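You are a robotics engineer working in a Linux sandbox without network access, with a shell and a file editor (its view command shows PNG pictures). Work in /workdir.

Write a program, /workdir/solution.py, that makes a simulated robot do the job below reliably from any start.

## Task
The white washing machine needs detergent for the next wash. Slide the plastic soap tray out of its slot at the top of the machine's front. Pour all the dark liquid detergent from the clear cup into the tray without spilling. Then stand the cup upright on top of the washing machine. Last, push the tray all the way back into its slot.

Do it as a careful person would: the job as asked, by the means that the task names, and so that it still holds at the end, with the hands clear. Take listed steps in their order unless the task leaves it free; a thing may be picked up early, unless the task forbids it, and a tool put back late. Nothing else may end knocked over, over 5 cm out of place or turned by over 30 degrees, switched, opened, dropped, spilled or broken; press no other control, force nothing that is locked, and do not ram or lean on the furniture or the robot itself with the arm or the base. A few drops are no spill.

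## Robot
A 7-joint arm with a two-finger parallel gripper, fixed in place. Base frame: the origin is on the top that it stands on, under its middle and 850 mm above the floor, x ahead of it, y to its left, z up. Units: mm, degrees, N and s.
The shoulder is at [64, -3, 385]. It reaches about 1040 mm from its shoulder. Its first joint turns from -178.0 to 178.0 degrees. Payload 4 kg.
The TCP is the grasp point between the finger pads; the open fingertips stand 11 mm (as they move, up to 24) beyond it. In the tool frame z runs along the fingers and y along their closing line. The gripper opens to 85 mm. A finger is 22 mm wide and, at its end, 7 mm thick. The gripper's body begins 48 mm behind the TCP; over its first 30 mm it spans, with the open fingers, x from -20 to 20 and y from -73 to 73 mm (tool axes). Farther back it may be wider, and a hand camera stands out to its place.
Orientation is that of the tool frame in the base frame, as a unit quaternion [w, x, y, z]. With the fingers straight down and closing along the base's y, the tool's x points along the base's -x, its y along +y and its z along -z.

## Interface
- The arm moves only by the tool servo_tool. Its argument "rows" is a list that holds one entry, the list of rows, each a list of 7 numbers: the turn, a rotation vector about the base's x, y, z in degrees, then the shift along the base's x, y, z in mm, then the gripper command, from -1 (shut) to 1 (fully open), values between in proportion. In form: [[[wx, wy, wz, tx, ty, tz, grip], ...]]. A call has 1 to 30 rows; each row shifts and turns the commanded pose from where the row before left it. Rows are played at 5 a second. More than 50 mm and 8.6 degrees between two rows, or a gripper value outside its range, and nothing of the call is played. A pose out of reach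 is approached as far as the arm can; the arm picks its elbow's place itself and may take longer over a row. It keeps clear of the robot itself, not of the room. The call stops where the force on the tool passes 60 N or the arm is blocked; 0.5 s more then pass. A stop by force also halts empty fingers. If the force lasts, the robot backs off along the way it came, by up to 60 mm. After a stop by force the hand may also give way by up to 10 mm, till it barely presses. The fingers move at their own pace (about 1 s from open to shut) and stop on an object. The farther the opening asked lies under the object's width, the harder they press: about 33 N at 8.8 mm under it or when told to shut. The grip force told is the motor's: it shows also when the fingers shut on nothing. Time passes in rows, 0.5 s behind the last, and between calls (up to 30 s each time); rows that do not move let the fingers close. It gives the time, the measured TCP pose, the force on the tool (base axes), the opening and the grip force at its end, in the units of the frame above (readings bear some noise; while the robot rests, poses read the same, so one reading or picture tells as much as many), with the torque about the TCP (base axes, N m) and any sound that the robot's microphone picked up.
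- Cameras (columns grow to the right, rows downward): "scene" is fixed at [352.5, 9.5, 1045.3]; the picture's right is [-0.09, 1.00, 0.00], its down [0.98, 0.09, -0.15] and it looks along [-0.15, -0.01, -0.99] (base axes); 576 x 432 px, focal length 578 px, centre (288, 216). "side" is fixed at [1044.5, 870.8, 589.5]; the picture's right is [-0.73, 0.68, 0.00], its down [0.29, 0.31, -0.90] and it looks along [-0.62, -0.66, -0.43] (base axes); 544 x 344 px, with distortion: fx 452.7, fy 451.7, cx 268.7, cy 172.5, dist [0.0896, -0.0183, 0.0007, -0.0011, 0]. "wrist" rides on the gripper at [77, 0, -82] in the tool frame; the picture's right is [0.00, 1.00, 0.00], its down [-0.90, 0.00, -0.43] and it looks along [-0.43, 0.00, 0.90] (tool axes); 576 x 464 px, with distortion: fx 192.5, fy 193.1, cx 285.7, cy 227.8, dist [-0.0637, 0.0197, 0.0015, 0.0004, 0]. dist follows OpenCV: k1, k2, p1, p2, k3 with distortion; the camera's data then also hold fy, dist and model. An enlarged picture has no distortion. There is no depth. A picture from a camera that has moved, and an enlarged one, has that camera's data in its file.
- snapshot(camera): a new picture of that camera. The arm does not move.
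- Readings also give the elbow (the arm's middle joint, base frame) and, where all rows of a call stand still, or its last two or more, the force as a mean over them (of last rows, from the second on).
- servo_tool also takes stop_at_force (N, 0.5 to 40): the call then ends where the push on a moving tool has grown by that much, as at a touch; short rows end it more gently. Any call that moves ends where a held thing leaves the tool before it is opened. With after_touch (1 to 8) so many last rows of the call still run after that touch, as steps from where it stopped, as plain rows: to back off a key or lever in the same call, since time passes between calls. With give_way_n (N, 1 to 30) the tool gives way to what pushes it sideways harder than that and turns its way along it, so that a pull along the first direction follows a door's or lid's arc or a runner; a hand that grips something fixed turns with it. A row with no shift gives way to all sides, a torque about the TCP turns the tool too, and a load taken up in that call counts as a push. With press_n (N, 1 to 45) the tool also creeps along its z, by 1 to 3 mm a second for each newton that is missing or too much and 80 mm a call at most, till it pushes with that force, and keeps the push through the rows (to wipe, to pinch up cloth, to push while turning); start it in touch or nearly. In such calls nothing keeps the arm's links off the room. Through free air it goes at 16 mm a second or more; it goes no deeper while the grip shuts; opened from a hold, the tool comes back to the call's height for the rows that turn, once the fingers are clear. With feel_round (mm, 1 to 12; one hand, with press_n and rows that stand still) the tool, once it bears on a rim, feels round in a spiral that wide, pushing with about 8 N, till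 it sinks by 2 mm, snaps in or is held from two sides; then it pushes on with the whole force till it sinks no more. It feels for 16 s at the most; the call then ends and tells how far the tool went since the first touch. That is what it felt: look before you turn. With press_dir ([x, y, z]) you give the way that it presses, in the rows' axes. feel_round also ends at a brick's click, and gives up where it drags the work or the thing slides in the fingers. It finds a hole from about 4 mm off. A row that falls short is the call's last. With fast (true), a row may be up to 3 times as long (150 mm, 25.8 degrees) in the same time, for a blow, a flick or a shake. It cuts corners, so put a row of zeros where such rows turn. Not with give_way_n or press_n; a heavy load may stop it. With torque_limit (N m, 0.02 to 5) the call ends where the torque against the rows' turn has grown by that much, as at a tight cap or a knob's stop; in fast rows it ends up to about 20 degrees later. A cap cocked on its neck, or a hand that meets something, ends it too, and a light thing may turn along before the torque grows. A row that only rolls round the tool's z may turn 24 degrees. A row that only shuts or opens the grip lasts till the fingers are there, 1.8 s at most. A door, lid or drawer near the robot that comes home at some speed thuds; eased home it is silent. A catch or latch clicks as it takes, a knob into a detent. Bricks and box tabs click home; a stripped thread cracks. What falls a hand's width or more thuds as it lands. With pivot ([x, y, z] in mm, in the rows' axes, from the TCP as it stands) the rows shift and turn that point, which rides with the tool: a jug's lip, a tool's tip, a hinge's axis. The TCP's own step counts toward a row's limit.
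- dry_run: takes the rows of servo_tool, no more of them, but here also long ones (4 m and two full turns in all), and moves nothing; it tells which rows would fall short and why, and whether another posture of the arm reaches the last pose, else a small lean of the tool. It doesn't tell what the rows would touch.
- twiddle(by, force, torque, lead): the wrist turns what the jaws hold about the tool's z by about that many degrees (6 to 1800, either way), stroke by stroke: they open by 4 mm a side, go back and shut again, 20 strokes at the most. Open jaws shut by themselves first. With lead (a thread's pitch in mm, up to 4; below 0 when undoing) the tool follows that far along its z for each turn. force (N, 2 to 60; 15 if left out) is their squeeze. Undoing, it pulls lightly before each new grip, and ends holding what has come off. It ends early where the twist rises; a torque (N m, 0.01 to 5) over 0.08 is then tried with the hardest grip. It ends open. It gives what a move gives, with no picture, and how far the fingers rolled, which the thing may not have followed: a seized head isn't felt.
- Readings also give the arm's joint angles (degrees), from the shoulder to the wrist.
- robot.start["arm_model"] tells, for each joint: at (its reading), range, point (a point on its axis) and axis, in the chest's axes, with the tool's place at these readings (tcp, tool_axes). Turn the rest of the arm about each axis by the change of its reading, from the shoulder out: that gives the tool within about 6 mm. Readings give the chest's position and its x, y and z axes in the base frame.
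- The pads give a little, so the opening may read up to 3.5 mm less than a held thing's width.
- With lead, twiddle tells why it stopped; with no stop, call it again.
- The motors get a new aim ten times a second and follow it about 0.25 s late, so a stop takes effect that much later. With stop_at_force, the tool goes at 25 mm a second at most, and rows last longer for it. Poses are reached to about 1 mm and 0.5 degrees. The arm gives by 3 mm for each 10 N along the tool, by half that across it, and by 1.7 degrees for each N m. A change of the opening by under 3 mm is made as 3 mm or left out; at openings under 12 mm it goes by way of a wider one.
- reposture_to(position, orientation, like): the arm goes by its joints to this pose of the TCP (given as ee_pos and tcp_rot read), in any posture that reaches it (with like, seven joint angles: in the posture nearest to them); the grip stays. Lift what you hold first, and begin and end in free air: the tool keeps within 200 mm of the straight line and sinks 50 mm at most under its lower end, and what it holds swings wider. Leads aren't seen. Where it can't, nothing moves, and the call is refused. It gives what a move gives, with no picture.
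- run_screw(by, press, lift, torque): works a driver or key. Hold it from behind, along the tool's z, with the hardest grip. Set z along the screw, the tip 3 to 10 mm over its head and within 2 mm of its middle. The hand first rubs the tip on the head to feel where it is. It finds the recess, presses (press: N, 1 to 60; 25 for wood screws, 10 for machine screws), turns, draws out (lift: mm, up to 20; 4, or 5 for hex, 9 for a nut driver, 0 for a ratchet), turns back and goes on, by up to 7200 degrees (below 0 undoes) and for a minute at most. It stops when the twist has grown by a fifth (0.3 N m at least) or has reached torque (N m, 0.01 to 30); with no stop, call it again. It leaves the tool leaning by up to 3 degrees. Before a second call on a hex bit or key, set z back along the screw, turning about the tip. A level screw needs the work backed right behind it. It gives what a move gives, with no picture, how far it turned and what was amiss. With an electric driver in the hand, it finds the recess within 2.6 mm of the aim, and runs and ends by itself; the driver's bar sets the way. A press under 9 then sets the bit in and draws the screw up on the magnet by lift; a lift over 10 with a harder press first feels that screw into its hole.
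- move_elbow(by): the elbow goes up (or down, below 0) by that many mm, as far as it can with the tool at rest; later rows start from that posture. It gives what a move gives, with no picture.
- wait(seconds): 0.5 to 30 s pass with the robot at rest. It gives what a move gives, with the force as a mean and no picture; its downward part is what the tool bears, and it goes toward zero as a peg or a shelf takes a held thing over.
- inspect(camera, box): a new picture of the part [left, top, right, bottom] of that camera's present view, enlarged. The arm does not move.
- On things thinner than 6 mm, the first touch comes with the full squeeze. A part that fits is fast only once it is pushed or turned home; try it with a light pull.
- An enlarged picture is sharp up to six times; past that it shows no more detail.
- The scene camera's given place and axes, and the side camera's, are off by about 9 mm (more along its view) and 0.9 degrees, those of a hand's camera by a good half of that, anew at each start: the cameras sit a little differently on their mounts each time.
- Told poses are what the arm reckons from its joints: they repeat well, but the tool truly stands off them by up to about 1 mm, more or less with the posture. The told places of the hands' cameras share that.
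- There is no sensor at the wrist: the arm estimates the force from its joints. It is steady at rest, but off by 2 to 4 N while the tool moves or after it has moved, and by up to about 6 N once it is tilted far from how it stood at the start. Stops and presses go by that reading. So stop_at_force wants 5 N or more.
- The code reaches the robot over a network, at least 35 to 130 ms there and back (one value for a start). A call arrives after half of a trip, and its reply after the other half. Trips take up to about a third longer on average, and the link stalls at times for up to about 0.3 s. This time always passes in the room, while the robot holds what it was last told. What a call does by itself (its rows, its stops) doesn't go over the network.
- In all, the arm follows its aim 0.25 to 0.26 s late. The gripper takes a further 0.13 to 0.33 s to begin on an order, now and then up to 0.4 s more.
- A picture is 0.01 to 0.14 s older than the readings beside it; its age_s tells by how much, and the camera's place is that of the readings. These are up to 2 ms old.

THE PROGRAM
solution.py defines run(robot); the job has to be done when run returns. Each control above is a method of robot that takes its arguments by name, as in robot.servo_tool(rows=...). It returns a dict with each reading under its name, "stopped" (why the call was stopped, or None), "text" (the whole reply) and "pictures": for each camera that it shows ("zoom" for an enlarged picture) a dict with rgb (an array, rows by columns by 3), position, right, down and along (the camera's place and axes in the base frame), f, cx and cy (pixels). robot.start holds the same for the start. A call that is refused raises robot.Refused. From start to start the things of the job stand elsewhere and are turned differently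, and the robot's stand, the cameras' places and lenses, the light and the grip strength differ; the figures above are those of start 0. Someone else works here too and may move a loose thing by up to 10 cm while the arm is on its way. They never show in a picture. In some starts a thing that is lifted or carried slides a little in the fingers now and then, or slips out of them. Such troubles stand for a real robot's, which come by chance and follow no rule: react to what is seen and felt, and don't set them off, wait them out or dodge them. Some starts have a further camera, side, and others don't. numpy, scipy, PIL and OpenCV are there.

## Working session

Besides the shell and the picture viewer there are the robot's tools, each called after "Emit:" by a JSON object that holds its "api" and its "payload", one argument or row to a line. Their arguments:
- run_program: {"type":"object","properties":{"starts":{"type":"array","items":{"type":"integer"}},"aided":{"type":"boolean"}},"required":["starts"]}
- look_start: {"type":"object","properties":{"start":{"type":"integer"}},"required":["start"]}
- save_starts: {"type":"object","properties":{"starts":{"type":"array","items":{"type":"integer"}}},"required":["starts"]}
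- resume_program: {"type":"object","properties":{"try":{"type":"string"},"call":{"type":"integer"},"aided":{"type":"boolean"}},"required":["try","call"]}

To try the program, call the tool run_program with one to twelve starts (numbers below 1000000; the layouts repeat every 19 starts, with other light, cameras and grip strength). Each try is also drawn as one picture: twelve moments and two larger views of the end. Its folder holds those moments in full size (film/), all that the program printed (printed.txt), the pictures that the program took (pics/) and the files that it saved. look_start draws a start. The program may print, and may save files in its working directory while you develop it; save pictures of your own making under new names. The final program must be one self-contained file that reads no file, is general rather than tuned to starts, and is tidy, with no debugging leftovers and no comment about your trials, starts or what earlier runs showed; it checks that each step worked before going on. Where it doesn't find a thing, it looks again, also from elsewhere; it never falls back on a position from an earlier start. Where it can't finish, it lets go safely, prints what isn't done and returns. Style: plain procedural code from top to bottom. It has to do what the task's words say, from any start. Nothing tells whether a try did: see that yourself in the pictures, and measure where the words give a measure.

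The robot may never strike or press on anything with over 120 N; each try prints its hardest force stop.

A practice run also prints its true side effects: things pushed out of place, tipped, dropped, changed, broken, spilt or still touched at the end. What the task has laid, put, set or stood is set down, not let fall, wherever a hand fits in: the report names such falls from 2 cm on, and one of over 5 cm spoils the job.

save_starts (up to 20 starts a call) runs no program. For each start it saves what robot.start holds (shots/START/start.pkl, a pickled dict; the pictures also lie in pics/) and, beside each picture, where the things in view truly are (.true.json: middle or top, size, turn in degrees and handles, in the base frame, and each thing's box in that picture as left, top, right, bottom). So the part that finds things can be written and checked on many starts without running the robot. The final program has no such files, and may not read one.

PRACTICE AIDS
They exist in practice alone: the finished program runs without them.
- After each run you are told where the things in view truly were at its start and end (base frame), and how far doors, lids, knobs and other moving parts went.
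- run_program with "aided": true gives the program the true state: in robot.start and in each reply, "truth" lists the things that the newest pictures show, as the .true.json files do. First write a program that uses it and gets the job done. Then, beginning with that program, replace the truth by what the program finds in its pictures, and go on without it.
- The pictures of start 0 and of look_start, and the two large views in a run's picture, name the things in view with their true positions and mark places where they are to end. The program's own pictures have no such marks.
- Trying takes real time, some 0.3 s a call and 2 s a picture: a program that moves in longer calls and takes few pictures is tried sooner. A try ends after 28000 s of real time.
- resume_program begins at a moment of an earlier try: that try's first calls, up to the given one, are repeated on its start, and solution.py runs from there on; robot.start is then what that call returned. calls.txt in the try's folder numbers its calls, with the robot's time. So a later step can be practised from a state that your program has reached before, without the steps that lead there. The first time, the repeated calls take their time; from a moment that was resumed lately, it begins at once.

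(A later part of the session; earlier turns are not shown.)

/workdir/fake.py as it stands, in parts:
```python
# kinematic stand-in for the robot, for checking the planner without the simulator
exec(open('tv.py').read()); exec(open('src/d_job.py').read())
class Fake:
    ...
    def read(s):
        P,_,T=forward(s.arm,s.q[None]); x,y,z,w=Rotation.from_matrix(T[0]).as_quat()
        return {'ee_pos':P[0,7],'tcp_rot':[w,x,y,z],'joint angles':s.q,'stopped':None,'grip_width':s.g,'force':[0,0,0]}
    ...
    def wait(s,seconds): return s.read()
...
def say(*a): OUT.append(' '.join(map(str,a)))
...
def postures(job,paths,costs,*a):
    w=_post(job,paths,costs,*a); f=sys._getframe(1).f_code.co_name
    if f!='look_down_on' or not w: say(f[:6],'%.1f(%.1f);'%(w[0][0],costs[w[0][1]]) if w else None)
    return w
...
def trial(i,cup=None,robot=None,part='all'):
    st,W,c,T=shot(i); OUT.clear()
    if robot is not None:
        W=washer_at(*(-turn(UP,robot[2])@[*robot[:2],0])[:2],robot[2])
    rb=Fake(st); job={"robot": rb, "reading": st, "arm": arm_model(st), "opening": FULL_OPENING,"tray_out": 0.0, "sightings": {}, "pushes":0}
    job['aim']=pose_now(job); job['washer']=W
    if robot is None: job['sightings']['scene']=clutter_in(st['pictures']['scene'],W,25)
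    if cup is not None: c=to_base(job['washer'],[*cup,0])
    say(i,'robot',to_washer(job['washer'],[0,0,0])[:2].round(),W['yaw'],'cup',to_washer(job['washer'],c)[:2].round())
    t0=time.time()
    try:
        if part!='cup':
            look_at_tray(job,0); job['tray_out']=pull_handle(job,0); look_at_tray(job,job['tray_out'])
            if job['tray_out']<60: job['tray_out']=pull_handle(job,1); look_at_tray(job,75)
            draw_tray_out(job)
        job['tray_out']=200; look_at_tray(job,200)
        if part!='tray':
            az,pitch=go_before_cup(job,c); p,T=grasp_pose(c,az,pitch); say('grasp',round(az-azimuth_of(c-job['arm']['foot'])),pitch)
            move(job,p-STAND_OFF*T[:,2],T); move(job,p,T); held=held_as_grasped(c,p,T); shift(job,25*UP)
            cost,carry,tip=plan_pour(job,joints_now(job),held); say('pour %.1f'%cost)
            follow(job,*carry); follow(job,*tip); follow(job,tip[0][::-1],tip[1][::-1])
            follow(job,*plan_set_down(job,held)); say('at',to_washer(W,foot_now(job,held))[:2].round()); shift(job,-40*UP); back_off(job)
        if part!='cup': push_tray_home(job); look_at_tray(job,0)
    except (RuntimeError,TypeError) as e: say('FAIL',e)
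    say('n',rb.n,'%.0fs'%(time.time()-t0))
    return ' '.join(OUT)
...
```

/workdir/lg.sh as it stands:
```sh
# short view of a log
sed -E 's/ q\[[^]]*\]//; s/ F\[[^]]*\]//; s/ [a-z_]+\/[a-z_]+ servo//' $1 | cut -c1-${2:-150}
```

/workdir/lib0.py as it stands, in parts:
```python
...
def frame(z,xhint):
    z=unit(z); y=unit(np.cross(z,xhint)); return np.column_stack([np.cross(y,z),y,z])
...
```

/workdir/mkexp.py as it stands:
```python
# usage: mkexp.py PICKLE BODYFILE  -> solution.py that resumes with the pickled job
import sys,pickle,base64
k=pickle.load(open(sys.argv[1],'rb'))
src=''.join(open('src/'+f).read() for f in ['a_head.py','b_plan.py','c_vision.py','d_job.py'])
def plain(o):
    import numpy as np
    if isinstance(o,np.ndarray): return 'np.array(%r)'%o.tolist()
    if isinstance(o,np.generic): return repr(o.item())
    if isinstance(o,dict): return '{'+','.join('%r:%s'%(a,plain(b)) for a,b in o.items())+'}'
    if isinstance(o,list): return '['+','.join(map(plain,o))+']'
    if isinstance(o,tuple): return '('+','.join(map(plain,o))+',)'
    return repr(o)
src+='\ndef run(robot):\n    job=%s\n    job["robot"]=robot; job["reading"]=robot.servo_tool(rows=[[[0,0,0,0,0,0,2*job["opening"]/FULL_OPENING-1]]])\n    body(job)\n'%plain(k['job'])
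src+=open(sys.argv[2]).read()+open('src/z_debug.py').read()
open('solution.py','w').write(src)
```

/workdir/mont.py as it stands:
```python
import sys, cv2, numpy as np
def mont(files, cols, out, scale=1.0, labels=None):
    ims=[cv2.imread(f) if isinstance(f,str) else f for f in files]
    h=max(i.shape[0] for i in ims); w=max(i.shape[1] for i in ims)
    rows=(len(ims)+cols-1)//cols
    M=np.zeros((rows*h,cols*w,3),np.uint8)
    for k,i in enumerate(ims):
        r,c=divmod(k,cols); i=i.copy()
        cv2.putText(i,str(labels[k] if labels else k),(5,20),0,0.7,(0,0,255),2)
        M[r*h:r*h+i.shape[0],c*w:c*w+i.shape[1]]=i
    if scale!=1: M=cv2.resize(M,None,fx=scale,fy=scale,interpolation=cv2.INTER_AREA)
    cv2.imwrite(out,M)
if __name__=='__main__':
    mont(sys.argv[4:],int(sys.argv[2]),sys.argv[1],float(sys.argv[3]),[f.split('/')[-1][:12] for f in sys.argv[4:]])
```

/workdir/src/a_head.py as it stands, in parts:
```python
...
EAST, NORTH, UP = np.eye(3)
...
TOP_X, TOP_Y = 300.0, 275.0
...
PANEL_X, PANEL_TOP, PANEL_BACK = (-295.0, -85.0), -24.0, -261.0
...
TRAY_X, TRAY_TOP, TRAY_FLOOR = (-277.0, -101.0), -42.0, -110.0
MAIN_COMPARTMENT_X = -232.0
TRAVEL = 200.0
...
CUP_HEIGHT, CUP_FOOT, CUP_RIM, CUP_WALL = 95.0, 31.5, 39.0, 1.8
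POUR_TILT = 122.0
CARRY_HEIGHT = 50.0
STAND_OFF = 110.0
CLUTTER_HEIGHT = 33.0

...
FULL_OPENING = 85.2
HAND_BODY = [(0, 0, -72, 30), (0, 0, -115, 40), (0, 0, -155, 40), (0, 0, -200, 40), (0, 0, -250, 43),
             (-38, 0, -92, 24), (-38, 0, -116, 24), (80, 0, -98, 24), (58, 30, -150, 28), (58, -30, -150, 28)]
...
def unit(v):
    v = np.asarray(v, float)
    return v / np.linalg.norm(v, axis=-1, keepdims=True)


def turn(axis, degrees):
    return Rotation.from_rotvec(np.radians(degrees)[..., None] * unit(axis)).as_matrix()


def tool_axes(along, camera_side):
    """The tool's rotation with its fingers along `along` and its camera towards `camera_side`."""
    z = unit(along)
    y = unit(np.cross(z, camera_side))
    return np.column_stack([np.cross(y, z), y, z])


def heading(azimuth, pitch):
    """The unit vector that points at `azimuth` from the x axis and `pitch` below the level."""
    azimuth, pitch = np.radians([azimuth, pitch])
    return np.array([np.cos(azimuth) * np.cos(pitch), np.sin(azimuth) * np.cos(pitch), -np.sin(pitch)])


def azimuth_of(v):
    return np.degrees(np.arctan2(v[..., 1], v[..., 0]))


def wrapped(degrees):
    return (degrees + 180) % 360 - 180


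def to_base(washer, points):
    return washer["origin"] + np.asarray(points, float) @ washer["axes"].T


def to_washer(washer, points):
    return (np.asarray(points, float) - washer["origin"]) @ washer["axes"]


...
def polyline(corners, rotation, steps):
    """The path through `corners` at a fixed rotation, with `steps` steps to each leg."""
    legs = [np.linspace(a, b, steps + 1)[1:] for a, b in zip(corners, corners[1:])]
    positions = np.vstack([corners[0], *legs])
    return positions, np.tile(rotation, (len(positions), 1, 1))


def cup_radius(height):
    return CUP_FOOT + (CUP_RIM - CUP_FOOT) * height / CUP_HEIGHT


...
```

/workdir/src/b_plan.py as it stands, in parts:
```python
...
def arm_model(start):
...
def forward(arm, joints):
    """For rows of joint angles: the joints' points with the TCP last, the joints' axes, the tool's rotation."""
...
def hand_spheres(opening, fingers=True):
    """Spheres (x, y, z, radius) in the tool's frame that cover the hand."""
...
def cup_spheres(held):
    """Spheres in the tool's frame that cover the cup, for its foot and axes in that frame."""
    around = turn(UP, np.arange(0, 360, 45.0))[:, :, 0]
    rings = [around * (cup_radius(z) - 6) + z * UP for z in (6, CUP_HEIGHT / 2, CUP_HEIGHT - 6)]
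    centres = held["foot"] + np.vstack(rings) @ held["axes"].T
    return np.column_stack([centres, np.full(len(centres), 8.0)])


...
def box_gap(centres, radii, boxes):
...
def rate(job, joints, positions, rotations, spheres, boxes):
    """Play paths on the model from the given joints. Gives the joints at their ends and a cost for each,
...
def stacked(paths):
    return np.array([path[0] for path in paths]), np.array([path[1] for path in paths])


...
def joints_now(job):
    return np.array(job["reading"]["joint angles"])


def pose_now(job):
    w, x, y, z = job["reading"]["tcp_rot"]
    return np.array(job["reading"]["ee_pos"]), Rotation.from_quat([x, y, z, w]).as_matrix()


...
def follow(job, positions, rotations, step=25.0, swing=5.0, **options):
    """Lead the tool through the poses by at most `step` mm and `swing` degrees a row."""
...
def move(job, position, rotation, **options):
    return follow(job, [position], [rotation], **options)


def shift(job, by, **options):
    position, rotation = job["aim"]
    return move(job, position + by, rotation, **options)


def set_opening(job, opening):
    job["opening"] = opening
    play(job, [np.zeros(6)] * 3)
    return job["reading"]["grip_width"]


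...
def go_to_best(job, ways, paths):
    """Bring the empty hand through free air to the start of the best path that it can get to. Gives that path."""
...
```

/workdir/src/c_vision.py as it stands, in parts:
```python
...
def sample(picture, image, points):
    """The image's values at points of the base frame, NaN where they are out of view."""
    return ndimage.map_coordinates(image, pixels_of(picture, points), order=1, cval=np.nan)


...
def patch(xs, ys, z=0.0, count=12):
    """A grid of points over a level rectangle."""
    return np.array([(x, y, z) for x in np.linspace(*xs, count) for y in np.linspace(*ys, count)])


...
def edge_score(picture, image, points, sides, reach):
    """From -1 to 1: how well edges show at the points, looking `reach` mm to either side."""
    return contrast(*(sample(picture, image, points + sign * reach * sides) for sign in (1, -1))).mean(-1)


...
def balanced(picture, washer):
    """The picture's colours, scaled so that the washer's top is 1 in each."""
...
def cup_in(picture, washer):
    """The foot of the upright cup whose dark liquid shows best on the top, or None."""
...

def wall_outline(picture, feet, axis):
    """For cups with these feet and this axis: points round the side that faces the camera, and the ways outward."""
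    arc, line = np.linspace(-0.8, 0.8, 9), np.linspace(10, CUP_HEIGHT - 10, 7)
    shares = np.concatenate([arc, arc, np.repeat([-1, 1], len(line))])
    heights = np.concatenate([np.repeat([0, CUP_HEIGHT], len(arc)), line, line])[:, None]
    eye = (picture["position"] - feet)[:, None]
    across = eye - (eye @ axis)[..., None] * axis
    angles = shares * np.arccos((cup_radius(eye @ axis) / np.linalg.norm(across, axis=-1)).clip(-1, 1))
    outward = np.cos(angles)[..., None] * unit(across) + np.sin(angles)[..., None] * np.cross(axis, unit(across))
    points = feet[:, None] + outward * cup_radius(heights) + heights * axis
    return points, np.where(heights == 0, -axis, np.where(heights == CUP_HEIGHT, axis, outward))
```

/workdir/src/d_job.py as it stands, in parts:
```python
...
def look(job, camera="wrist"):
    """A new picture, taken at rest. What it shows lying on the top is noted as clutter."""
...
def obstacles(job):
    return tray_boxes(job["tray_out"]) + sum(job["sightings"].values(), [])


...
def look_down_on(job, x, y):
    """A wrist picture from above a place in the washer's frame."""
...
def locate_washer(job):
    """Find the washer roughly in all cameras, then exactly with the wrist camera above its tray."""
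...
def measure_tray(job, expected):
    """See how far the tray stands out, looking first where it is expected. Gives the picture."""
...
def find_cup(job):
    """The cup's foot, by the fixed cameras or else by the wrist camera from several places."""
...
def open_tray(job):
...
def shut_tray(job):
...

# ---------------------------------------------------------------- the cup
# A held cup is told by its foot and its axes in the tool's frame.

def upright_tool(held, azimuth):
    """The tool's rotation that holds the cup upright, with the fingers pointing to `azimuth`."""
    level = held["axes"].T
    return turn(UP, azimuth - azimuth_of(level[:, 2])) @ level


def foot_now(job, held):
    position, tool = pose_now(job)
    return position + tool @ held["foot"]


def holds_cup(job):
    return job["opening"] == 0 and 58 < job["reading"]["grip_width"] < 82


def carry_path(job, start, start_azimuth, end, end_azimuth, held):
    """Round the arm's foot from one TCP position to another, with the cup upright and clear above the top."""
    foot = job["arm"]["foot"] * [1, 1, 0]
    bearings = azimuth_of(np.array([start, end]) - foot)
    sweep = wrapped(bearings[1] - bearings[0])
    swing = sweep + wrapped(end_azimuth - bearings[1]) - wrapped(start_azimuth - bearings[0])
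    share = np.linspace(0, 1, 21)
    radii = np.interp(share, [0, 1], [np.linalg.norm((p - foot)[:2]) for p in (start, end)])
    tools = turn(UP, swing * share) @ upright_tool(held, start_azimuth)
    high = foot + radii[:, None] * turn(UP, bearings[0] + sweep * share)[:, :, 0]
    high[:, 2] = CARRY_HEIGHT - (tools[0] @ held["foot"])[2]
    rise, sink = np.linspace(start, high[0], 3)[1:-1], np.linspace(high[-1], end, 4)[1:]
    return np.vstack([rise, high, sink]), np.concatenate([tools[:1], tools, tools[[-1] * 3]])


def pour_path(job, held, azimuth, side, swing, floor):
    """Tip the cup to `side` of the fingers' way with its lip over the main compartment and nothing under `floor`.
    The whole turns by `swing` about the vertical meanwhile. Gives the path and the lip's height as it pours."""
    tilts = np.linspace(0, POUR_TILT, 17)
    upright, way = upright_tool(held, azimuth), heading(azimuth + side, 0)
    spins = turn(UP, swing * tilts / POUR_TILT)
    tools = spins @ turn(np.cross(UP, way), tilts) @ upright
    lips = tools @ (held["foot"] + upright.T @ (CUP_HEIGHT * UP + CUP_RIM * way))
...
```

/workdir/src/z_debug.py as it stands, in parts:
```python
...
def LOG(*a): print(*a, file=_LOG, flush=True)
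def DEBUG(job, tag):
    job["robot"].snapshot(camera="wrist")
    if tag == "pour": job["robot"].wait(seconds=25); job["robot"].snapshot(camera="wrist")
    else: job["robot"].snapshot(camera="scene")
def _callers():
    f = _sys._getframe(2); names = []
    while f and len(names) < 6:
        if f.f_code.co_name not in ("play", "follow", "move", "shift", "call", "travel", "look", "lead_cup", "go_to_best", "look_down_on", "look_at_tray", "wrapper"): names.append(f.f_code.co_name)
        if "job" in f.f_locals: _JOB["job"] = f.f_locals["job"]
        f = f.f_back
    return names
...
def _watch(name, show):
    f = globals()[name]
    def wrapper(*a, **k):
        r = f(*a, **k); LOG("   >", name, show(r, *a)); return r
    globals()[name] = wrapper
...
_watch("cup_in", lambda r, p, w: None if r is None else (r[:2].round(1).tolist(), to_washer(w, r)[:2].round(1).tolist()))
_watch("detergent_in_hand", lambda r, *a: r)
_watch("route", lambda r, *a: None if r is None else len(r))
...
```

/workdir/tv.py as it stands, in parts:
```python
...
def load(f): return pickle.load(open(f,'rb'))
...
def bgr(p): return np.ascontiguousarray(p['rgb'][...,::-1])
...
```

View /workdir/v/a.png

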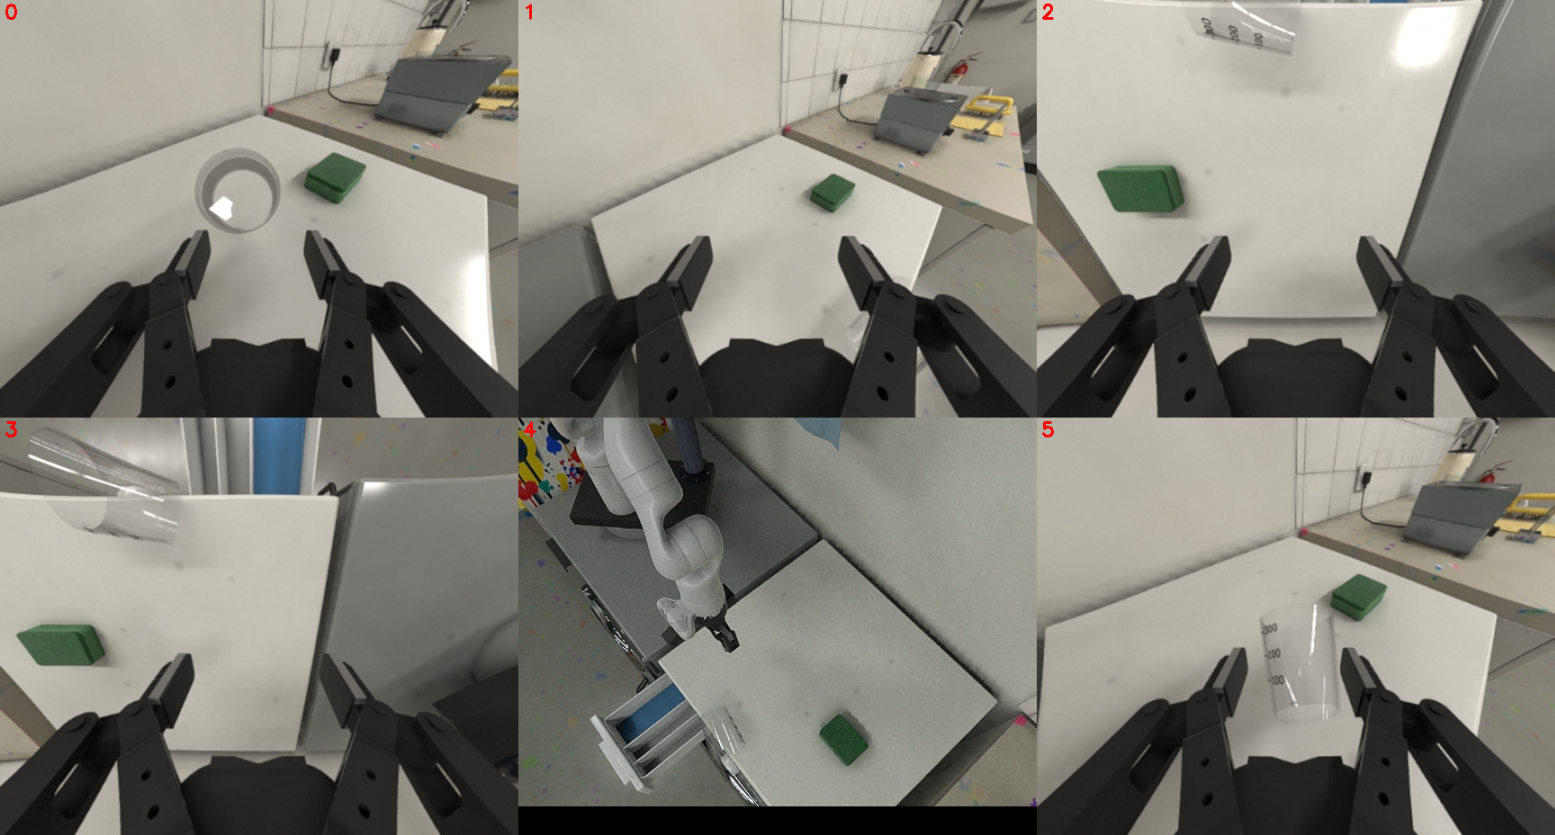

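```bash
cd /workdir; cat > t10.py <<'E'
exec(open('tv.py').read())
ims=[]
for j in (0,1,2):
  for i in (1,2,4,6,8):
    fs=sorted(glob.glob('runs/014_start%d/k*DEBUG_wrist.pkl'%i))[:2]+glob.glob('runs/014_start%d/k*detergent*.pkl'%i)
    im=bgr(load(fs[j])['pic']); im=im[150:230,200:370] if j<2 else im[190:370,200:370]; ims.append(cv2.resize(im,None,fx=1.7,fy=1.7,interpolation=cv2.INTER_CUBIC))
cv2.imwrite('v/a.png',np.vstack([np.hstack(ims[k:k+5]) for k in (0,5,10)]))
E
python3 t10.py
```

```text
(no output)
```

View /workdir/v/a.png

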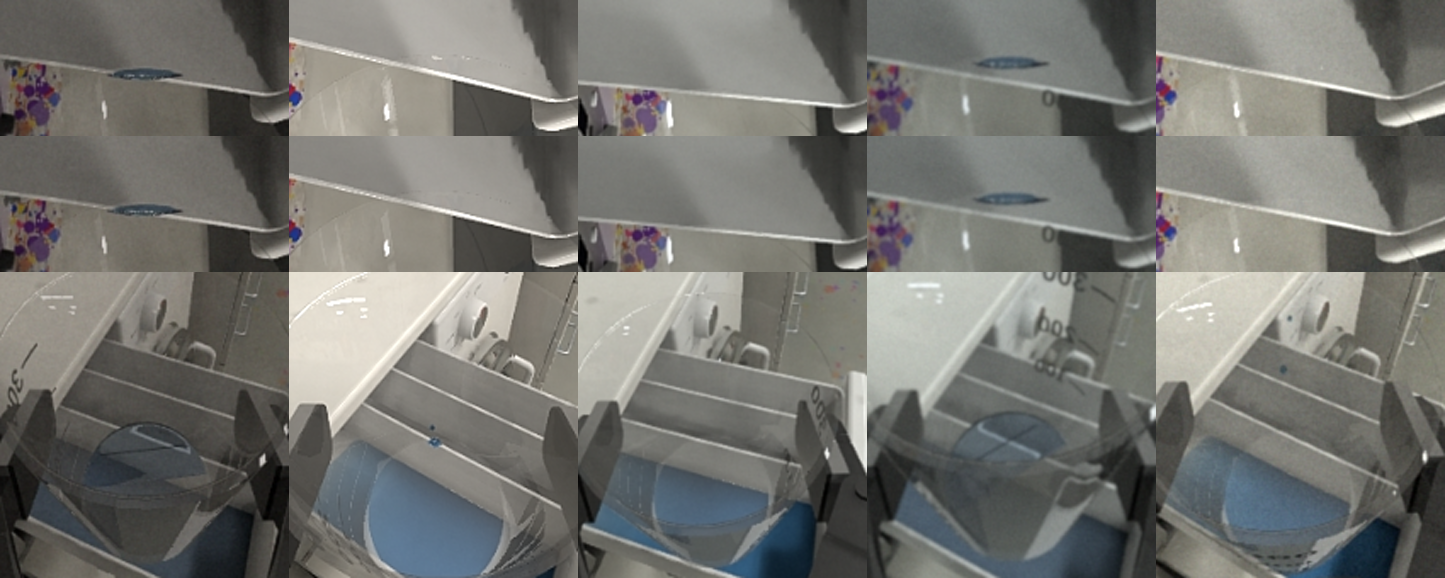

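```bash
cd /workdir; grep -n "pour wait\|picture k009" runs/014_start1/log.txt | cut -c1-150; cat > e1.py <<'E'
def body(job):
    P, T = job["aim"]; held = job["held"]
    axis = T @ held["axes"][:, 2]; k = unit(np.cross(UP, axis)); down = np.cross(k, axis)
    lip = P + T @ held["foot"] + CUP_HEIGHT * axis + CUP_RIM * down
    for a in (6, 12, 18):
        R = turn(k, a); move(job, lip + R @ (P - lip) + 5 * UP, R @ T, swing=2); job["reading"] = job["robot"].wait(seconds=3); look(job)
    move(job, P, T, swing=4); R = turn(k, -35); move(job, lip + R @ (P - lip) + 10 * UP, R @ T, swing=4); look(job)
    move(job, P, T, swing=6); job["reading"] = job["robot"].wait(seconds=3); look(job)
E
python3 mkexp.py runs/014_start1/k009*.pkl e1.py
```

```text
83:#66 146.0 empty_cup/pour wait p[-244.5, -374.8, 33.0] F[-2, 3, 2] w70.3/34.5 q[55, 92, 61, 58, 151, -91, -124]   
84:#67 picture k009 wrist
```

Emit:
{"api": "resume_program", "payload": {
  "try": "014_start1",
  "call": 66
}}

```text
start 1: the program ran to its end; ended at 176 s after 21 calls; force stops 0; side effects: blend cup tipped; blend cup is still touched; picture: runs/026_start1/film.png
truly, at the start (base frame, mm): apron washer soap drawer middle [408.0, 277.0, -80.0], slid to 0.0 (shut 0.0, open 200.0); blending cup middle [497.0, 438.0, 48.0], turned -97.0 degrees; apron washer top top [399.0, 548.0, 0.0], turned 45.0 degrees
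truly, at the end (base frame, mm): apron washer soap drawer middle [549.0, 137.0, -80.0], slid to 198.7 (shut 0.0, open 200.0); blending cup middle [486.0, 104.0, 30.0], turned 64.0 degrees; apron washer top top [399.0, 548.0, 0.0], turned 45.0 degrees; apron dryer power button middle [280.0, 3.0, -89.0], slid to -0.0 (shut 0.0, open 2.0); apron washer program dial middle [601.0, 340.0, -73.0], turned to -0.0 degrees (shut 0.0, open 315.0); apron dryer program dial middle [176.0, -113.0, -73.0], turned to -0.0 degrees (shut 0.0, open 315.0)
truly, parts that move: apron washer soap drawer slides from 0 (shut) to 200 (open) mm: 0 at the start, 0 to 200 on the way, 198.7 at the end; apron dryer start button slides from 0 (shut) to 2 (open) mm: -0 at the start, -0 to -0 on the way, -0 at the end; apron dryer power button slides from 0 (shut) to 2 (open) mm: -0 at the start, -0 to -0 on the way, -0 at the end; apron washer program dial turns from 0 (shut) to 315 (open) degrees: -0 at the start, -0 to -0 on the way, -0 at the end; apron washer power button slides from 0 (shut) to 2 (open) mm: -0 at the start, -0 to -0 on the way, -0 at the end; apron washer start button slides from 0 (shut) to 2 (open) mm: -0 at the start, -0 to -0 on the way, -0 at the end; apron washer door turns from 0 (shut) to 130 (open) degrees: 0 at the start, 0 to 0 on the way, 0 at the end; apron dryer program dial turns from 0 (shut) to 315 (open) degrees: -0 at the start, -0 to -0 on the way, -0 at the end
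```

```bash
cd /workdir; sh lg.sh runs/026_start1/log.txt | grep -v pict | cut -c1-100; cat > t10.py <<'E'
exec(open('tv.py').read())
ims=[cv2.resize(bgr(load(f)['pic'])[150:330,200:370],None,fx=1.7,fy=1.7,interpolation=cv2.INTER_CUBIC) for f in sys.argv[1:]]
mont(ims,5,'v/a.png')
E
python3 t10.py runs/026_start1/k*.pkl
```

```text
#1 146.8 p[-244.5, -375.1, 33.0] w70.3/34.3   
#2 148.0 p[-239.6, -372.7, 37.9] w70.3/34.5   
#3 151.5 run/body wait p[-239.4, -372.6, 37.9] w70.3/34.6   
#4 152.3 p[-239.4, -372.6, 37.9] w70.3/34.7   
#6 154.2 p[-233.5, -369.8, 37.6] w69.2/38.7   
#7 157.8 run/body wait p[-233.4, -369.8, 37.7] w69.2/38.7   
#8 158.6 p[-233.5, -369.8, 37.7] w69.2/38.8   
#10 160.3 p[-230.2, -368.3, 37.1] w69.2/39.0   
#11 163.8 run/body wait p[-230.4, -368.1, 36.9] w69.2/38.6   
#12 164.7 p[-230.4, -368.1, 36.9] w69.2/39.2   
#14 166.4 p[-244.0, -374.9, 32.9] w69.2/38.7   
#15 168.7 p[-272.4, -386.4, 29.6] w69.2/39.1   
#16 169.5 p[-273.7, -386.0, 28.5] w69.2/38.4   
#18 171.3 p[-244.1, -374.8, 32.2] w69.2/39.3   
#19 174.9 run/body wait p[-244.0, -374.7, 32.0] w69.2/38.5   
#20 175.7 p[-244.0, -374.7, 32.0] w69.2/38.5   
```

View /workdir/v/a.png

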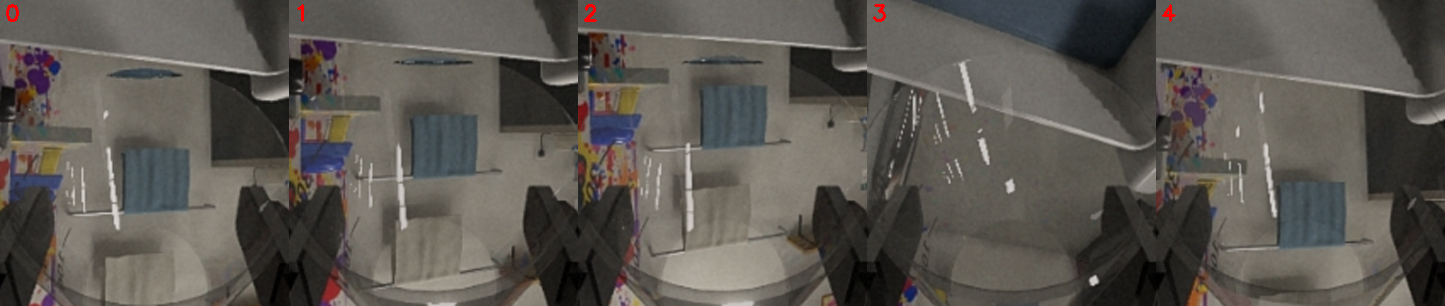

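```bash
cd /workdir; cp -r src src_v1; python3 - <<'E'
s=open('src/a_head.py').read()
s=s.replace('''POUR_TILT = 122.0
CARRY_HEIGHT = 50.0
STAND_OFF = 110.0
''','''GRIP_HEIGHT = 74.0
RIDE = 35.0             # how far a slip can push the tapered cup up in the fingers
STAND_OFF = 110.0
CARRY_HEIGHT = 30.0
POUR_TILTS = np.linspace(0, 122, 17)
''')
open('src/a_head.py','w').write(s)

s=open('src/c_vision.py').read()
s+='''

def empty_cup_in(picture, washer):
    """The foot of the upright clear cup on the top, by the faint shade of its wall, or None."""
    shade = balanced(picture, washer).mean(2)
    image = np.where(shade > 0.55, shade ** 5, np.nan)
    feet = to_base(washer, patch((20 - TOP_X, TOP_X - 20), (20 - TOP_Y, TOP_Y - 20), count=180))
    scores = edge_score(picture, image, *wall_outline(picture, feet), 5)
    return feet[scores.argmax()] if scores.max() > 0.68 else None


def blueness(picture, washer, points):
    """How much of the blue, beside the top's, is missing from the red where the points show."""
    red, _, blue = balanced(picture, washer).transpose(2, 0, 1)
    return np.median(np.nan_to_num(sample(picture, 1 - red / blue.clip(0.01), points)))
'''
a=s.index('def wall_outline'); b=s.index('def empty_cup_in')
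s=s[:a]+'''def wall_outline(picture, feet):
    """For upright cups: points round the part of the wall that faces the camera, and the ways outward."""
    arc, line = np.linspace(-0.8, 0.8, 9), np.linspace(10, CUP_HEIGHT - 10, 7)
    shares = np.concatenate([arc, arc, np.repeat([-1, 1], len(line))])
    heights = np.concatenate([np.repeat([0, CUP_HEIGHT], len(arc)), line, line])[:, None]
    eye = picture["position"] - feet
    spread = np.degrees(np.arccos((cup_radius(eye[:, 2]) / np.hypot(*eye.T[:2])).clip(-1, 1)))
    angles = np.radians(azimuth_of(eye)[:, None] + spread[:, None] * shares)[..., None]
    outward = np.cos(angles) * EAST + np.sin(angles) * NORTH
    points = feet[:, None] + outward * cup_radius(heights) + heights * UP
    return points, np.where(heights == 0, -UP, np.where(heights == CUP_HEIGHT, UP, outward))


'''+s[b:]
open('src/c_vision.py','w').write(s)

s=open('src/d_job.py').read()
a=s.index('# ---------------------------------------------------------------- the cup')
s=s[:a]+'''# ---------------------------------------------------------------- the cup
# A held cup is told by its foot and its axes in the tool's frame.

def grasp_pose(cup, azimuth, pitch):
    return cup + GRIP_HEIGHT * UP, tool_axes(heading(azimuth, pitch), UP)


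def held_as_grasped(cup, position, tool):
    return {"foot": tool.T @ (cup - position), "axes": tool.T}


def upright_tool(held, azimuth):
    """The tool's rotation that holds the cup upright, with the fingers pointing to `azimuth`."""
    level = held["axes"].T
    return turn(UP, azimuth - azimuth_of(level[:, 2])) @ level


def foot_now(job):
    position, tool = pose_now(job)
    return position + tool @ job["held"]["foot"]


def clutter_gap(job, feet):
    """The least gap between the clutter and cups at these places."""
    centres = to_washer(job["washer"], feet) * [1, 1, 0]
    return box_gap(centres[None], CUP_RIM, sum(job["sightings"].values(), []))[0]


def carry_path(job, start, start_azimuth, end, end_azimuth, held):
    """Round the arm's foot from one TCP position to another, with the cup upright and low above what it passes."""
    foot = job["arm"]["foot"] * [1, 1, 0]
    bearings = azimuth_of(np.array([start, end]) - foot)
    sweep = wrapped(bearings[1] - bearings[0])
    swing = sweep + wrapped(end_azimuth - bearings[1]) - wrapped(start_azimuth - bearings[0])
    share = np.linspace(0, 1, 21)
    radii = np.interp(share, [0, 1], [np.linalg.norm((p - foot)[:2]) for p in (start, end)])
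    tools = turn(UP, swing * share) @ upright_tool(held, start_azimuth)
    high = foot + radii[:, None] * turn(UP, bearings[0] + sweep * share)[:, :, 0]
    high[:, 2] = GRIP_HEIGHT + CARRY_HEIGHT + (CLUTTER_HEIGHT if clutter_gap(job, high) < 25 else 0)
    rise, sink = np.linspace(start, high[0], 3)[1:-1], np.linspace(high[-1], end, 3)[1:]
    return np.vstack([rise, high, sink]), np.concatenate([tools[:1], tools, tools[[-1] * 2]])


def pour_path(job, held, azimuth, side, swing, floor):
    """Tip the cup to `side` of the fingers' way with its lip over the main compartment and nothing under `floor`.
    The whole turns by `swing` about the vertical meanwhile. Gives the path and the lip's height as it pours."""
    upright, way = upright_tool(held, azimuth), heading(azimuth + side, 0)
    spins = turn(UP, swing * POUR_TILTS / POUR_TILTS[-1])
    tools = spins @ turn(np.cross(UP, way), POUR_TILTS) @ upright
    lips = tools @ (held["foot"] + upright.T @ (CUP_HEIGHT * UP + CUP_RIM * way))
    spheres = np.vstack([hand_spheres(75)[len(HAND_BODY):], cup_spheres(held)])
    lowest = (tools[:, 2] @ spheres[:, :3].T - spheres[:, 3]).min(1)
    target = to_base(job["washer"], (MAIN_COMPARTMENT_X, (PANEL_BACK - job["tray_out"] - TOP_Y) / 2, 0))
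    positions = target - lips - 8 * (spins @ way)
    positions[:, 2] = floor - lowest
    return (positions, tools), (positions + lips)[(POUR_TILTS > 60) & (POUR_TILTS < 105), 2].mean()


def plan_pour(job, joints, held):
    """The cheapest way from a posture with the cup in hand to the tray: (cost, carrying path, pouring path)."""
    points, _, tools = forward(job["arm"], joints[None])
    start, start_azimuth = points[0, 7], azimuth_of(tools[0, :, 2])
    spheres = np.vstack([hand_spheres(75), cup_spheres(held)])
    above = to_base(job["washer"], (MAIN_COMPARTMENT_X, -370, GRIP_HEIGHT + CARRY_HEIGHT))
    azimuths = azimuth_of(above - job["arm"]["foot"]) + np.arange(-125, 126, 25)
    carries = [carry_path(job, start, start_azimuth, above, azimuth, held) for azimuth in azimuths]
    arrived, carry_costs = rate(job, np.tile(joints, (len(carries), 1)), *stacked(carries), spheres, obstacles(job))
    options = []
    for i, side, swing, floor in product(np.flatnonzero(np.isfinite(carry_costs)), (-60, -30, 0, 30, 60),
                                         (-40, 0, 40), (-22, -2, 18)):
        (positions, tools), lip = pour_path(job, held, azimuths[i], side, swing, floor)
        lead = np.linspace(above, [*positions[0, :2], above[2]], 3)[1:]
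        path = np.vstack([lead, positions]), np.concatenate([tools[[0] * len(lead)], tools])
        options.append((i, path, carry_costs[i] + lip / 15 + abs(swing) / 80 + (side / 60) ** 2))
    if not options:
        return np.inf, None, None
    which, paths, costs = zip(*options)
    costs = rate(job, arrived[list(which)], *stacked(paths), spheres, obstacles(job))[1] + costs
    best = costs.argmin()
    return costs[best], carries[which[best]], paths[best]


def plan_set_down(job):
    """The carrying path to just above a free place near the middle of the top."""
    held, (start, tool) = job["held"], pose_now(job)
    carries, landings, costs = [], [], []
    for x, y in product(range(-210, 211, 60), range(-180, 181, 60)):
        place = to_base(job["washer"], (x, y, 0))
        room = clutter_gap(job, [place])
        for off in (0, -30, 30, -60, 60, -90, 90) if room > 25 else ():
            azimuth = azimuth_of(place - job["arm"]["foot"]) + off
            end_tool = upright_tool(held, azimuth)
            end = place - end_tool @ held["foot"]
            back = end - 70 * end_tool[:, 2]
            carries.append(carry_path(job, start, azimuth_of(tool[:, 2]), end + 14 * UP, azimuth, held))
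            landings.append(polyline([end, end - RIDE * UP, back, [*back[:2], 185]], end_tool, 3))
            costs.append(np.hypot(x, y) / 150 + abs(off) / 200 + max(0, 130 - room) / 40)
    joints, carry_costs = rate(job, np.tile(joints_now(job), (len(carries), 1)), *stacked(carries),
                               np.vstack([hand_spheres(75), cup_spheres(held)]), obstacles(job))
    costs = rate(job, joints, *stacked(landings), hand_spheres(FULL_OPENING), obstacles(job))[1] + carry_costs + costs
    if not np.isfinite(costs.min()):
        raise RuntimeError("the arm reaches no free place for the cup")
    return carries[costs.argmin()]


def go_before_cup(job, cup):
    """Choose a grasp from which the cup can also be poured, and go before the cup. Gives its azimuth and pitch.
    The flatter the fingers lie, the less a slipping cup is apt to slide off them."""
    bearing = azimuth_of(cup - job["arm"]["foot"])
    grasps = [(bearing + off, pitch) for off in range(-120, 121, 15) for pitch in (7, 15, 27, 40)]
    paths, costs = [], []
    for azimuth, pitch in grasps:
        position, tool = grasp_pose(cup, azimuth, pitch)
        near = position - STAND_OFF * tool[:, 2]
        paths.append(polyline([[*near[:2], 185], near, position, position + CARRY_HEIGHT * UP], tool, 3))
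        costs.append(pitch / 8 + abs(azimuth - bearing) / 200)
    ways, tried = [], []
    for cost, index, first, last in postures(job, paths, costs, hand_spheres(FULL_OPENING), obstacles(job)):
        if len(ways) < 4 and len(tried) < 30 and all(np.abs(first - other).max() > 25 for other in tried):
            tried.append(first)
            cost += plan_pour(job, last, held_as_grasped(cup, *grasp_pose(cup, *grasps[index])))[0]
            if np.isfinite(cost):
                ways.append((cost, index, first, last))
    set_opening(job, FULL_OPENING)
    return go_to_best(job, sorted(ways, key=lambda way: way[0]), grasps)


def back_off(job):
    """Open the hand and take it back and up, clear of the cup."""
    set_opening(job, FULL_OPENING)
    job["held"] = None
    position, tool = pose_now(job)
    back = position - min(70, max(0, 130 - position[2]) / max(-tool[2, 2], 0.1)) * tool[:, 2]
    follow(job, [back, [*back[:2], max(back[2], 185)]], [tool, tool], step=12)


def feels_cup(job, least_force):
    return 58 < job["reading"]["grip_width"] < 82 and job["reading"]["grip_force"] > least_force


def ease_grip(job):
    """Hold the cup lightly, so that a slip doesn't shoot it out of the fingers. Too great a step would let it go."""
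    for under in (4, 3, 2.4):
        set_opening(job, job["reading"]["grip_width"] - under)


def take_cup(job):
    """Find the cup, close in on it while watching it, and grip it."""
    cup = None
    for _ in range(8):
        planned = cup = find_cup(job) if cup is None else cup
        azimuth, pitch = go_before_cup(job, cup)
        for short, leeway in ((STAND_OFF, 40), (55, 20), (0, 9), (None, 7)):
            before, cup = cup, cup_in(look(job), job["washer"])
            if cup is None or np.linalg.norm(cup - before) > leeway or np.linalg.norm(cup - planned) > 45:
                break
            if leeway < 10:
                cup = (cup + before) / 2
            if short is None:
                set_opening(job, 0)
                if feels_cup(job, 10):
                    job["held"] = held_as_grasped(cup, *pose_now(job))
                    ease_grip(job)
                    return
                cup = None
                break
            position, tool = grasp_pose(cup, azimuth, pitch)
            if not move(job, position - short * tool[:, 2], tool, **(
                    {"step": 20} if short == STAND_OFF else {"step": 5, "stop_at_force": 8})):
                break
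        back_off(job)
    raise RuntimeError("the cup could not be taken")


def lead_cup(job, positions, rotations, **options):
    """Follow a path with the cup. Tells whether it sits in the hand as before; if not, feels whether it is there."""
    force = job["reading"]["grip_force"]
    arrived = follow(job, positions, rotations, **options)
    if feels_cup(job, 0.45 * force):
        if not arrived:
            raise RuntimeError("the cup met something on its way")
        return True
    set_opening(job, max(0, job["reading"]["grip_width"] - 6))
    if feels_cup(job, 6):
        set_opening(job, job["reading"]["grip_width"] - 2.6)
    else:
        back_off(job)
    return False


def pour(job):
    """Carry the cup to the tray, tip it slowly, let it drain and right it. Tells whether it got that far."""
    cost, carry, path = plan_pour(job, joints_now(job), job["held"])
    if not np.isfinite(cost):
        raise RuntimeError("the arm can't bring the cup over the tray")
    if not lead_cup(job, *carry, step=20):
        return False
    positions, tools = path
    set_opening(job, 0)
    drained = (lead_cup(job, positions[:9], tools[:9], step=15, swing=4)
               and lead_cup(job, positions[9:], tools[9:], step=10, swing=1.3))
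    if drained:
        job["reading"] = job["robot"].wait(seconds=6)
        DEBUG(job, "pour")
        dip = [*range(-2, -7, -1), *range(-5, 0)]
        if lead_cup(job, positions[dip], tools[dip], step=10, swing=3):
            job["reading"] = job["robot"].wait(seconds=3)
            DEBUG(job, "pour")
    while job["held"]:
        reached = np.linalg.norm(tools - job["aim"][1], axis=(1, 2)).argmin()
        if lead_cup(job, positions[reached::-1], tools[reached::-1], step=15, swing=4):
            ease_grip(job)
            break
    return drained


def stand_cup(job):
    """Carry the cup to a free place, lower it until the top bears it, and let go."""
    look(job, "scene")
    while job["held"] and not lead_cup(job, *plan_set_down(job), step=20):
        pass
    if job["held"]:
        for _ in range(3):
            shift(job, (-RIDE - foot_now(job)[2]) * UP, step=2, stop_at_force=6)
            if foot_now(job)[2] < 5:
                break
        back_off(job)


def empty_cup(job):
    """Pour the detergent into the tray and stand the cup on the top. A cup that slips is set down and taken anew."""
    for _ in range(4):
        take_cup(job)
        drained = pour(job)
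        stand_cup(job)
        picture = look(job)
        DEBUG(job, "stood")
        if drained and cup_in(picture, job["washer"]) is None:
            return
    raise RuntimeError("the detergent does not leave the cup")


def check_cup(job):
    """See that the empty cup stands upright on the top."""
    for place in (None, (-190, -175), (-30, -200), (-30, 60), (-190, 60)):
        if empty_cup_in(look_down_on(job, *place) if place else look(job), job["washer"]) is not None:
            return
    raise RuntimeError("the cup is not seen standing on the washer")


def check_detergent(job):
    """See that the detergent lies in the tray."""
    picture = measure_tray(job, TRAVEL)
    floor = patch(MAIN_COMPARTMENT_X + np.array([-25, 25]), np.array([-60, 0]) + PANEL_BACK - job["tray_out"] + 110, TRAY_FLOOR)
    if blueness(picture, job["washer"], to_base(job["washer"], floor)) < 0.08:
        raise RuntimeError("no detergent is seen in the tray")


def run(robot):
    job = {"robot": robot, "reading": robot.start, "arm": arm_model(robot.start), "opening": FULL_OPENING,
           "tray_out": 0.0, "sightings": {}, "pushes": 0, "held": None}
    job["aim"] = pose_now(job)
    locate_washer(job)
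    open_tray(job)
    empty_cup(job)
    check_cup(job)
    check_detergent(job)
    shut_tray(job)
'''
open('src/d_job.py','w').write(s)

s=open('src/z_debug.py').read()
a=s.index('def DEBUG'); b=s.index('def _callers')
s=s[:a]+'''def DEBUG(job, tag): job["robot"].snapshot(camera="wrist" if tag == "pour" else "scene")
'''+s[b:]
s=s.replace('''_watch("detergent_in_hand", lambda r, *a: r)''','''_watch("empty_cup_in", lambda r, p, w: None if r is None else (r[:2].round(1).tolist(), to_washer(w, r)[:2].round(1).tolist()))
_watch("blueness", lambda r, *a: round(float(r), 2))
_watch("go_before_cup", lambda r, *a: np.round(r).tolist())''')
open('src/z_debug.py','w').write(s)

s=open('fake.py').read()
s=s.replace('shift(job,25*UP)\n','job["held"]=held\n').replace('plan_set_down(job,held)','plan_set_down(job)').replace('foot_now(job,held)','foot_now(job)').replace('shift(job,-40*UP)','shift(job,-14*UP)')
s=s.replace("say('pour %.1f'%cost)","say('pour %.1f z%.0f'%(cost,tip[0][-4,2]))")
open('fake.py','w').write(s)
E
cat > t12.py <<'E'
exec(open('fake.py').read().split("if __name__")[0])
def f(i): return trial(i,part='cup')
if __name__=='__main__':
    from multiprocessing import Pool
    with Pool(2) as P:
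        for l in P.imap(f,range(19)): print(l,flush=True)
E
OMP_NUM_THREADS=1 python3 t12.py
```

```text
0 robot [ 180. -105.] 180.0 cup [-260.  161.] go_bef 2.0(1.1); grasp -45 7 pour 1.6 z20 FAIL the arm reaches no free place for the cup n 6 1s
1 robot [-670. -105.] 45.0 cup [  -8. -147.] go_bef 1.9(1.0); grasp 30 7 pour 1.8 z19 FAIL the arm reaches no free place for the cup n 6 1s
2 robot [-720. -156.] 45.0 cup [  11. -170.] go_bef 1.9(1.0); grasp 30 7 pour 1.5 z20 FAIL the arm reaches no free place for the cup n 9 1s
3 robot [-720.  -55.] 45.0 cup [-217. -111.] go_bef 2.1(1.1); grasp 45 7 pour 1.6 z20 FAIL the arm reaches no free place for the cup n 9 1s
4 robot [-670.  -55.] 45.0 cup [-49.  17.] go_bef 2.0(1.1); grasp 45 7 pour 1.6 z20 FAIL the arm reaches no free place for the cup n 8 1s
5 robot [-720.  -55.] 0.0 cup [-197. -223.] go_bef 2.1(1.2); grasp 45 7 pour 1.4 z19 FAIL the arm reaches no free place for the cup n 6 1s
6 robot [-720. -105.] 45.0 cup [-153.  158.] go_bef 2.0(1.0); grasp 30 7 pour 1.5 z19 FAIL the arm reaches no free place for the cup n 8 1s
7 robot [-720. -155.] 0.0 cup [-128.  -67.] go_bef 2.0(1.1); grasp 45 7 pour 1.8 z20 FAIL the arm reaches no free place for the cup n 9 1s
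8 robot [-670. -155.] 45.0 cup [-209.  -50.] go_bef 2.1(1.1); grasp 60 7 pour 1.3 z20 FAIL the arm reaches no free place for the cup n 8 1s
9 robot [-720. -156.] 45.0 cup [ 156. -113.] go_bef 1.6(0.9); grasp 30 7 pour 1.8 z20 FAIL the arm reaches no free place for the cup n 9 1s
10 robot [-670.  -55.] 45.0 cup [217. -97.] go_bef 1.6(0.9); grasp 30 7 pour 2.0 z19 FAIL the arm reaches no free place for the cup n 9 1s
11 robot [ 180. -105.] -135.0 cup [-149.   -9.] go_bef 2.5(1.3); grasp -60 27 pour 4.5 z19 at [-150.  120.] n 5 1s
12 robot [-720. -105.] 45.0 cup [-222.  132.] go_bef 2.0(1.1); grasp 45 7 pour 1.4 z20 FAIL the arm reaches no free place for the cup n 9 1s
13 robot [-670. -105.] 45.0 cup [-64. -95.] go_bef 2.0(1.1); grasp 45 7 pour 2.0 z20 FAIL the arm reaches no free place for the cup n 8 1s
14 robot [-721. -155.] 45.0 cup [ -19. -213.] go_bef 1.9(1.0); grasp 30 7 pour 1.6 z19 FAIL the arm reaches no free place for the cup n 8 1s
15 robot [-670. -155.] 45.0 cup [ 52. -56.] go_bef 1.9(1.0); grasp 45 7 FAIL 'NoneType' object is not subscriptable n 8 1s
16 robot [-720.  -55.] 45.0 cup [ 89. -69.] go_bef 1.7(0.9); grasp 30 7 pour 2.0 z20 FAIL the arm reaches no free place for the cup n 9 1s
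17 robot [-670. -155.] 45.0 cup [-47.  -3.] go_bef 1.9(1.0); grasp 30 7 pour 1.8 z19 FAIL the arm reaches no free place for the cup n 6 1s
18 robot [-720. -105.] 0.0 cup [ 175. -138.] go_bef 1.6(0.9); grasp 30 7 pour 3.2 z19 FAIL the arm reaches no free place for the cup n 9 1s
```

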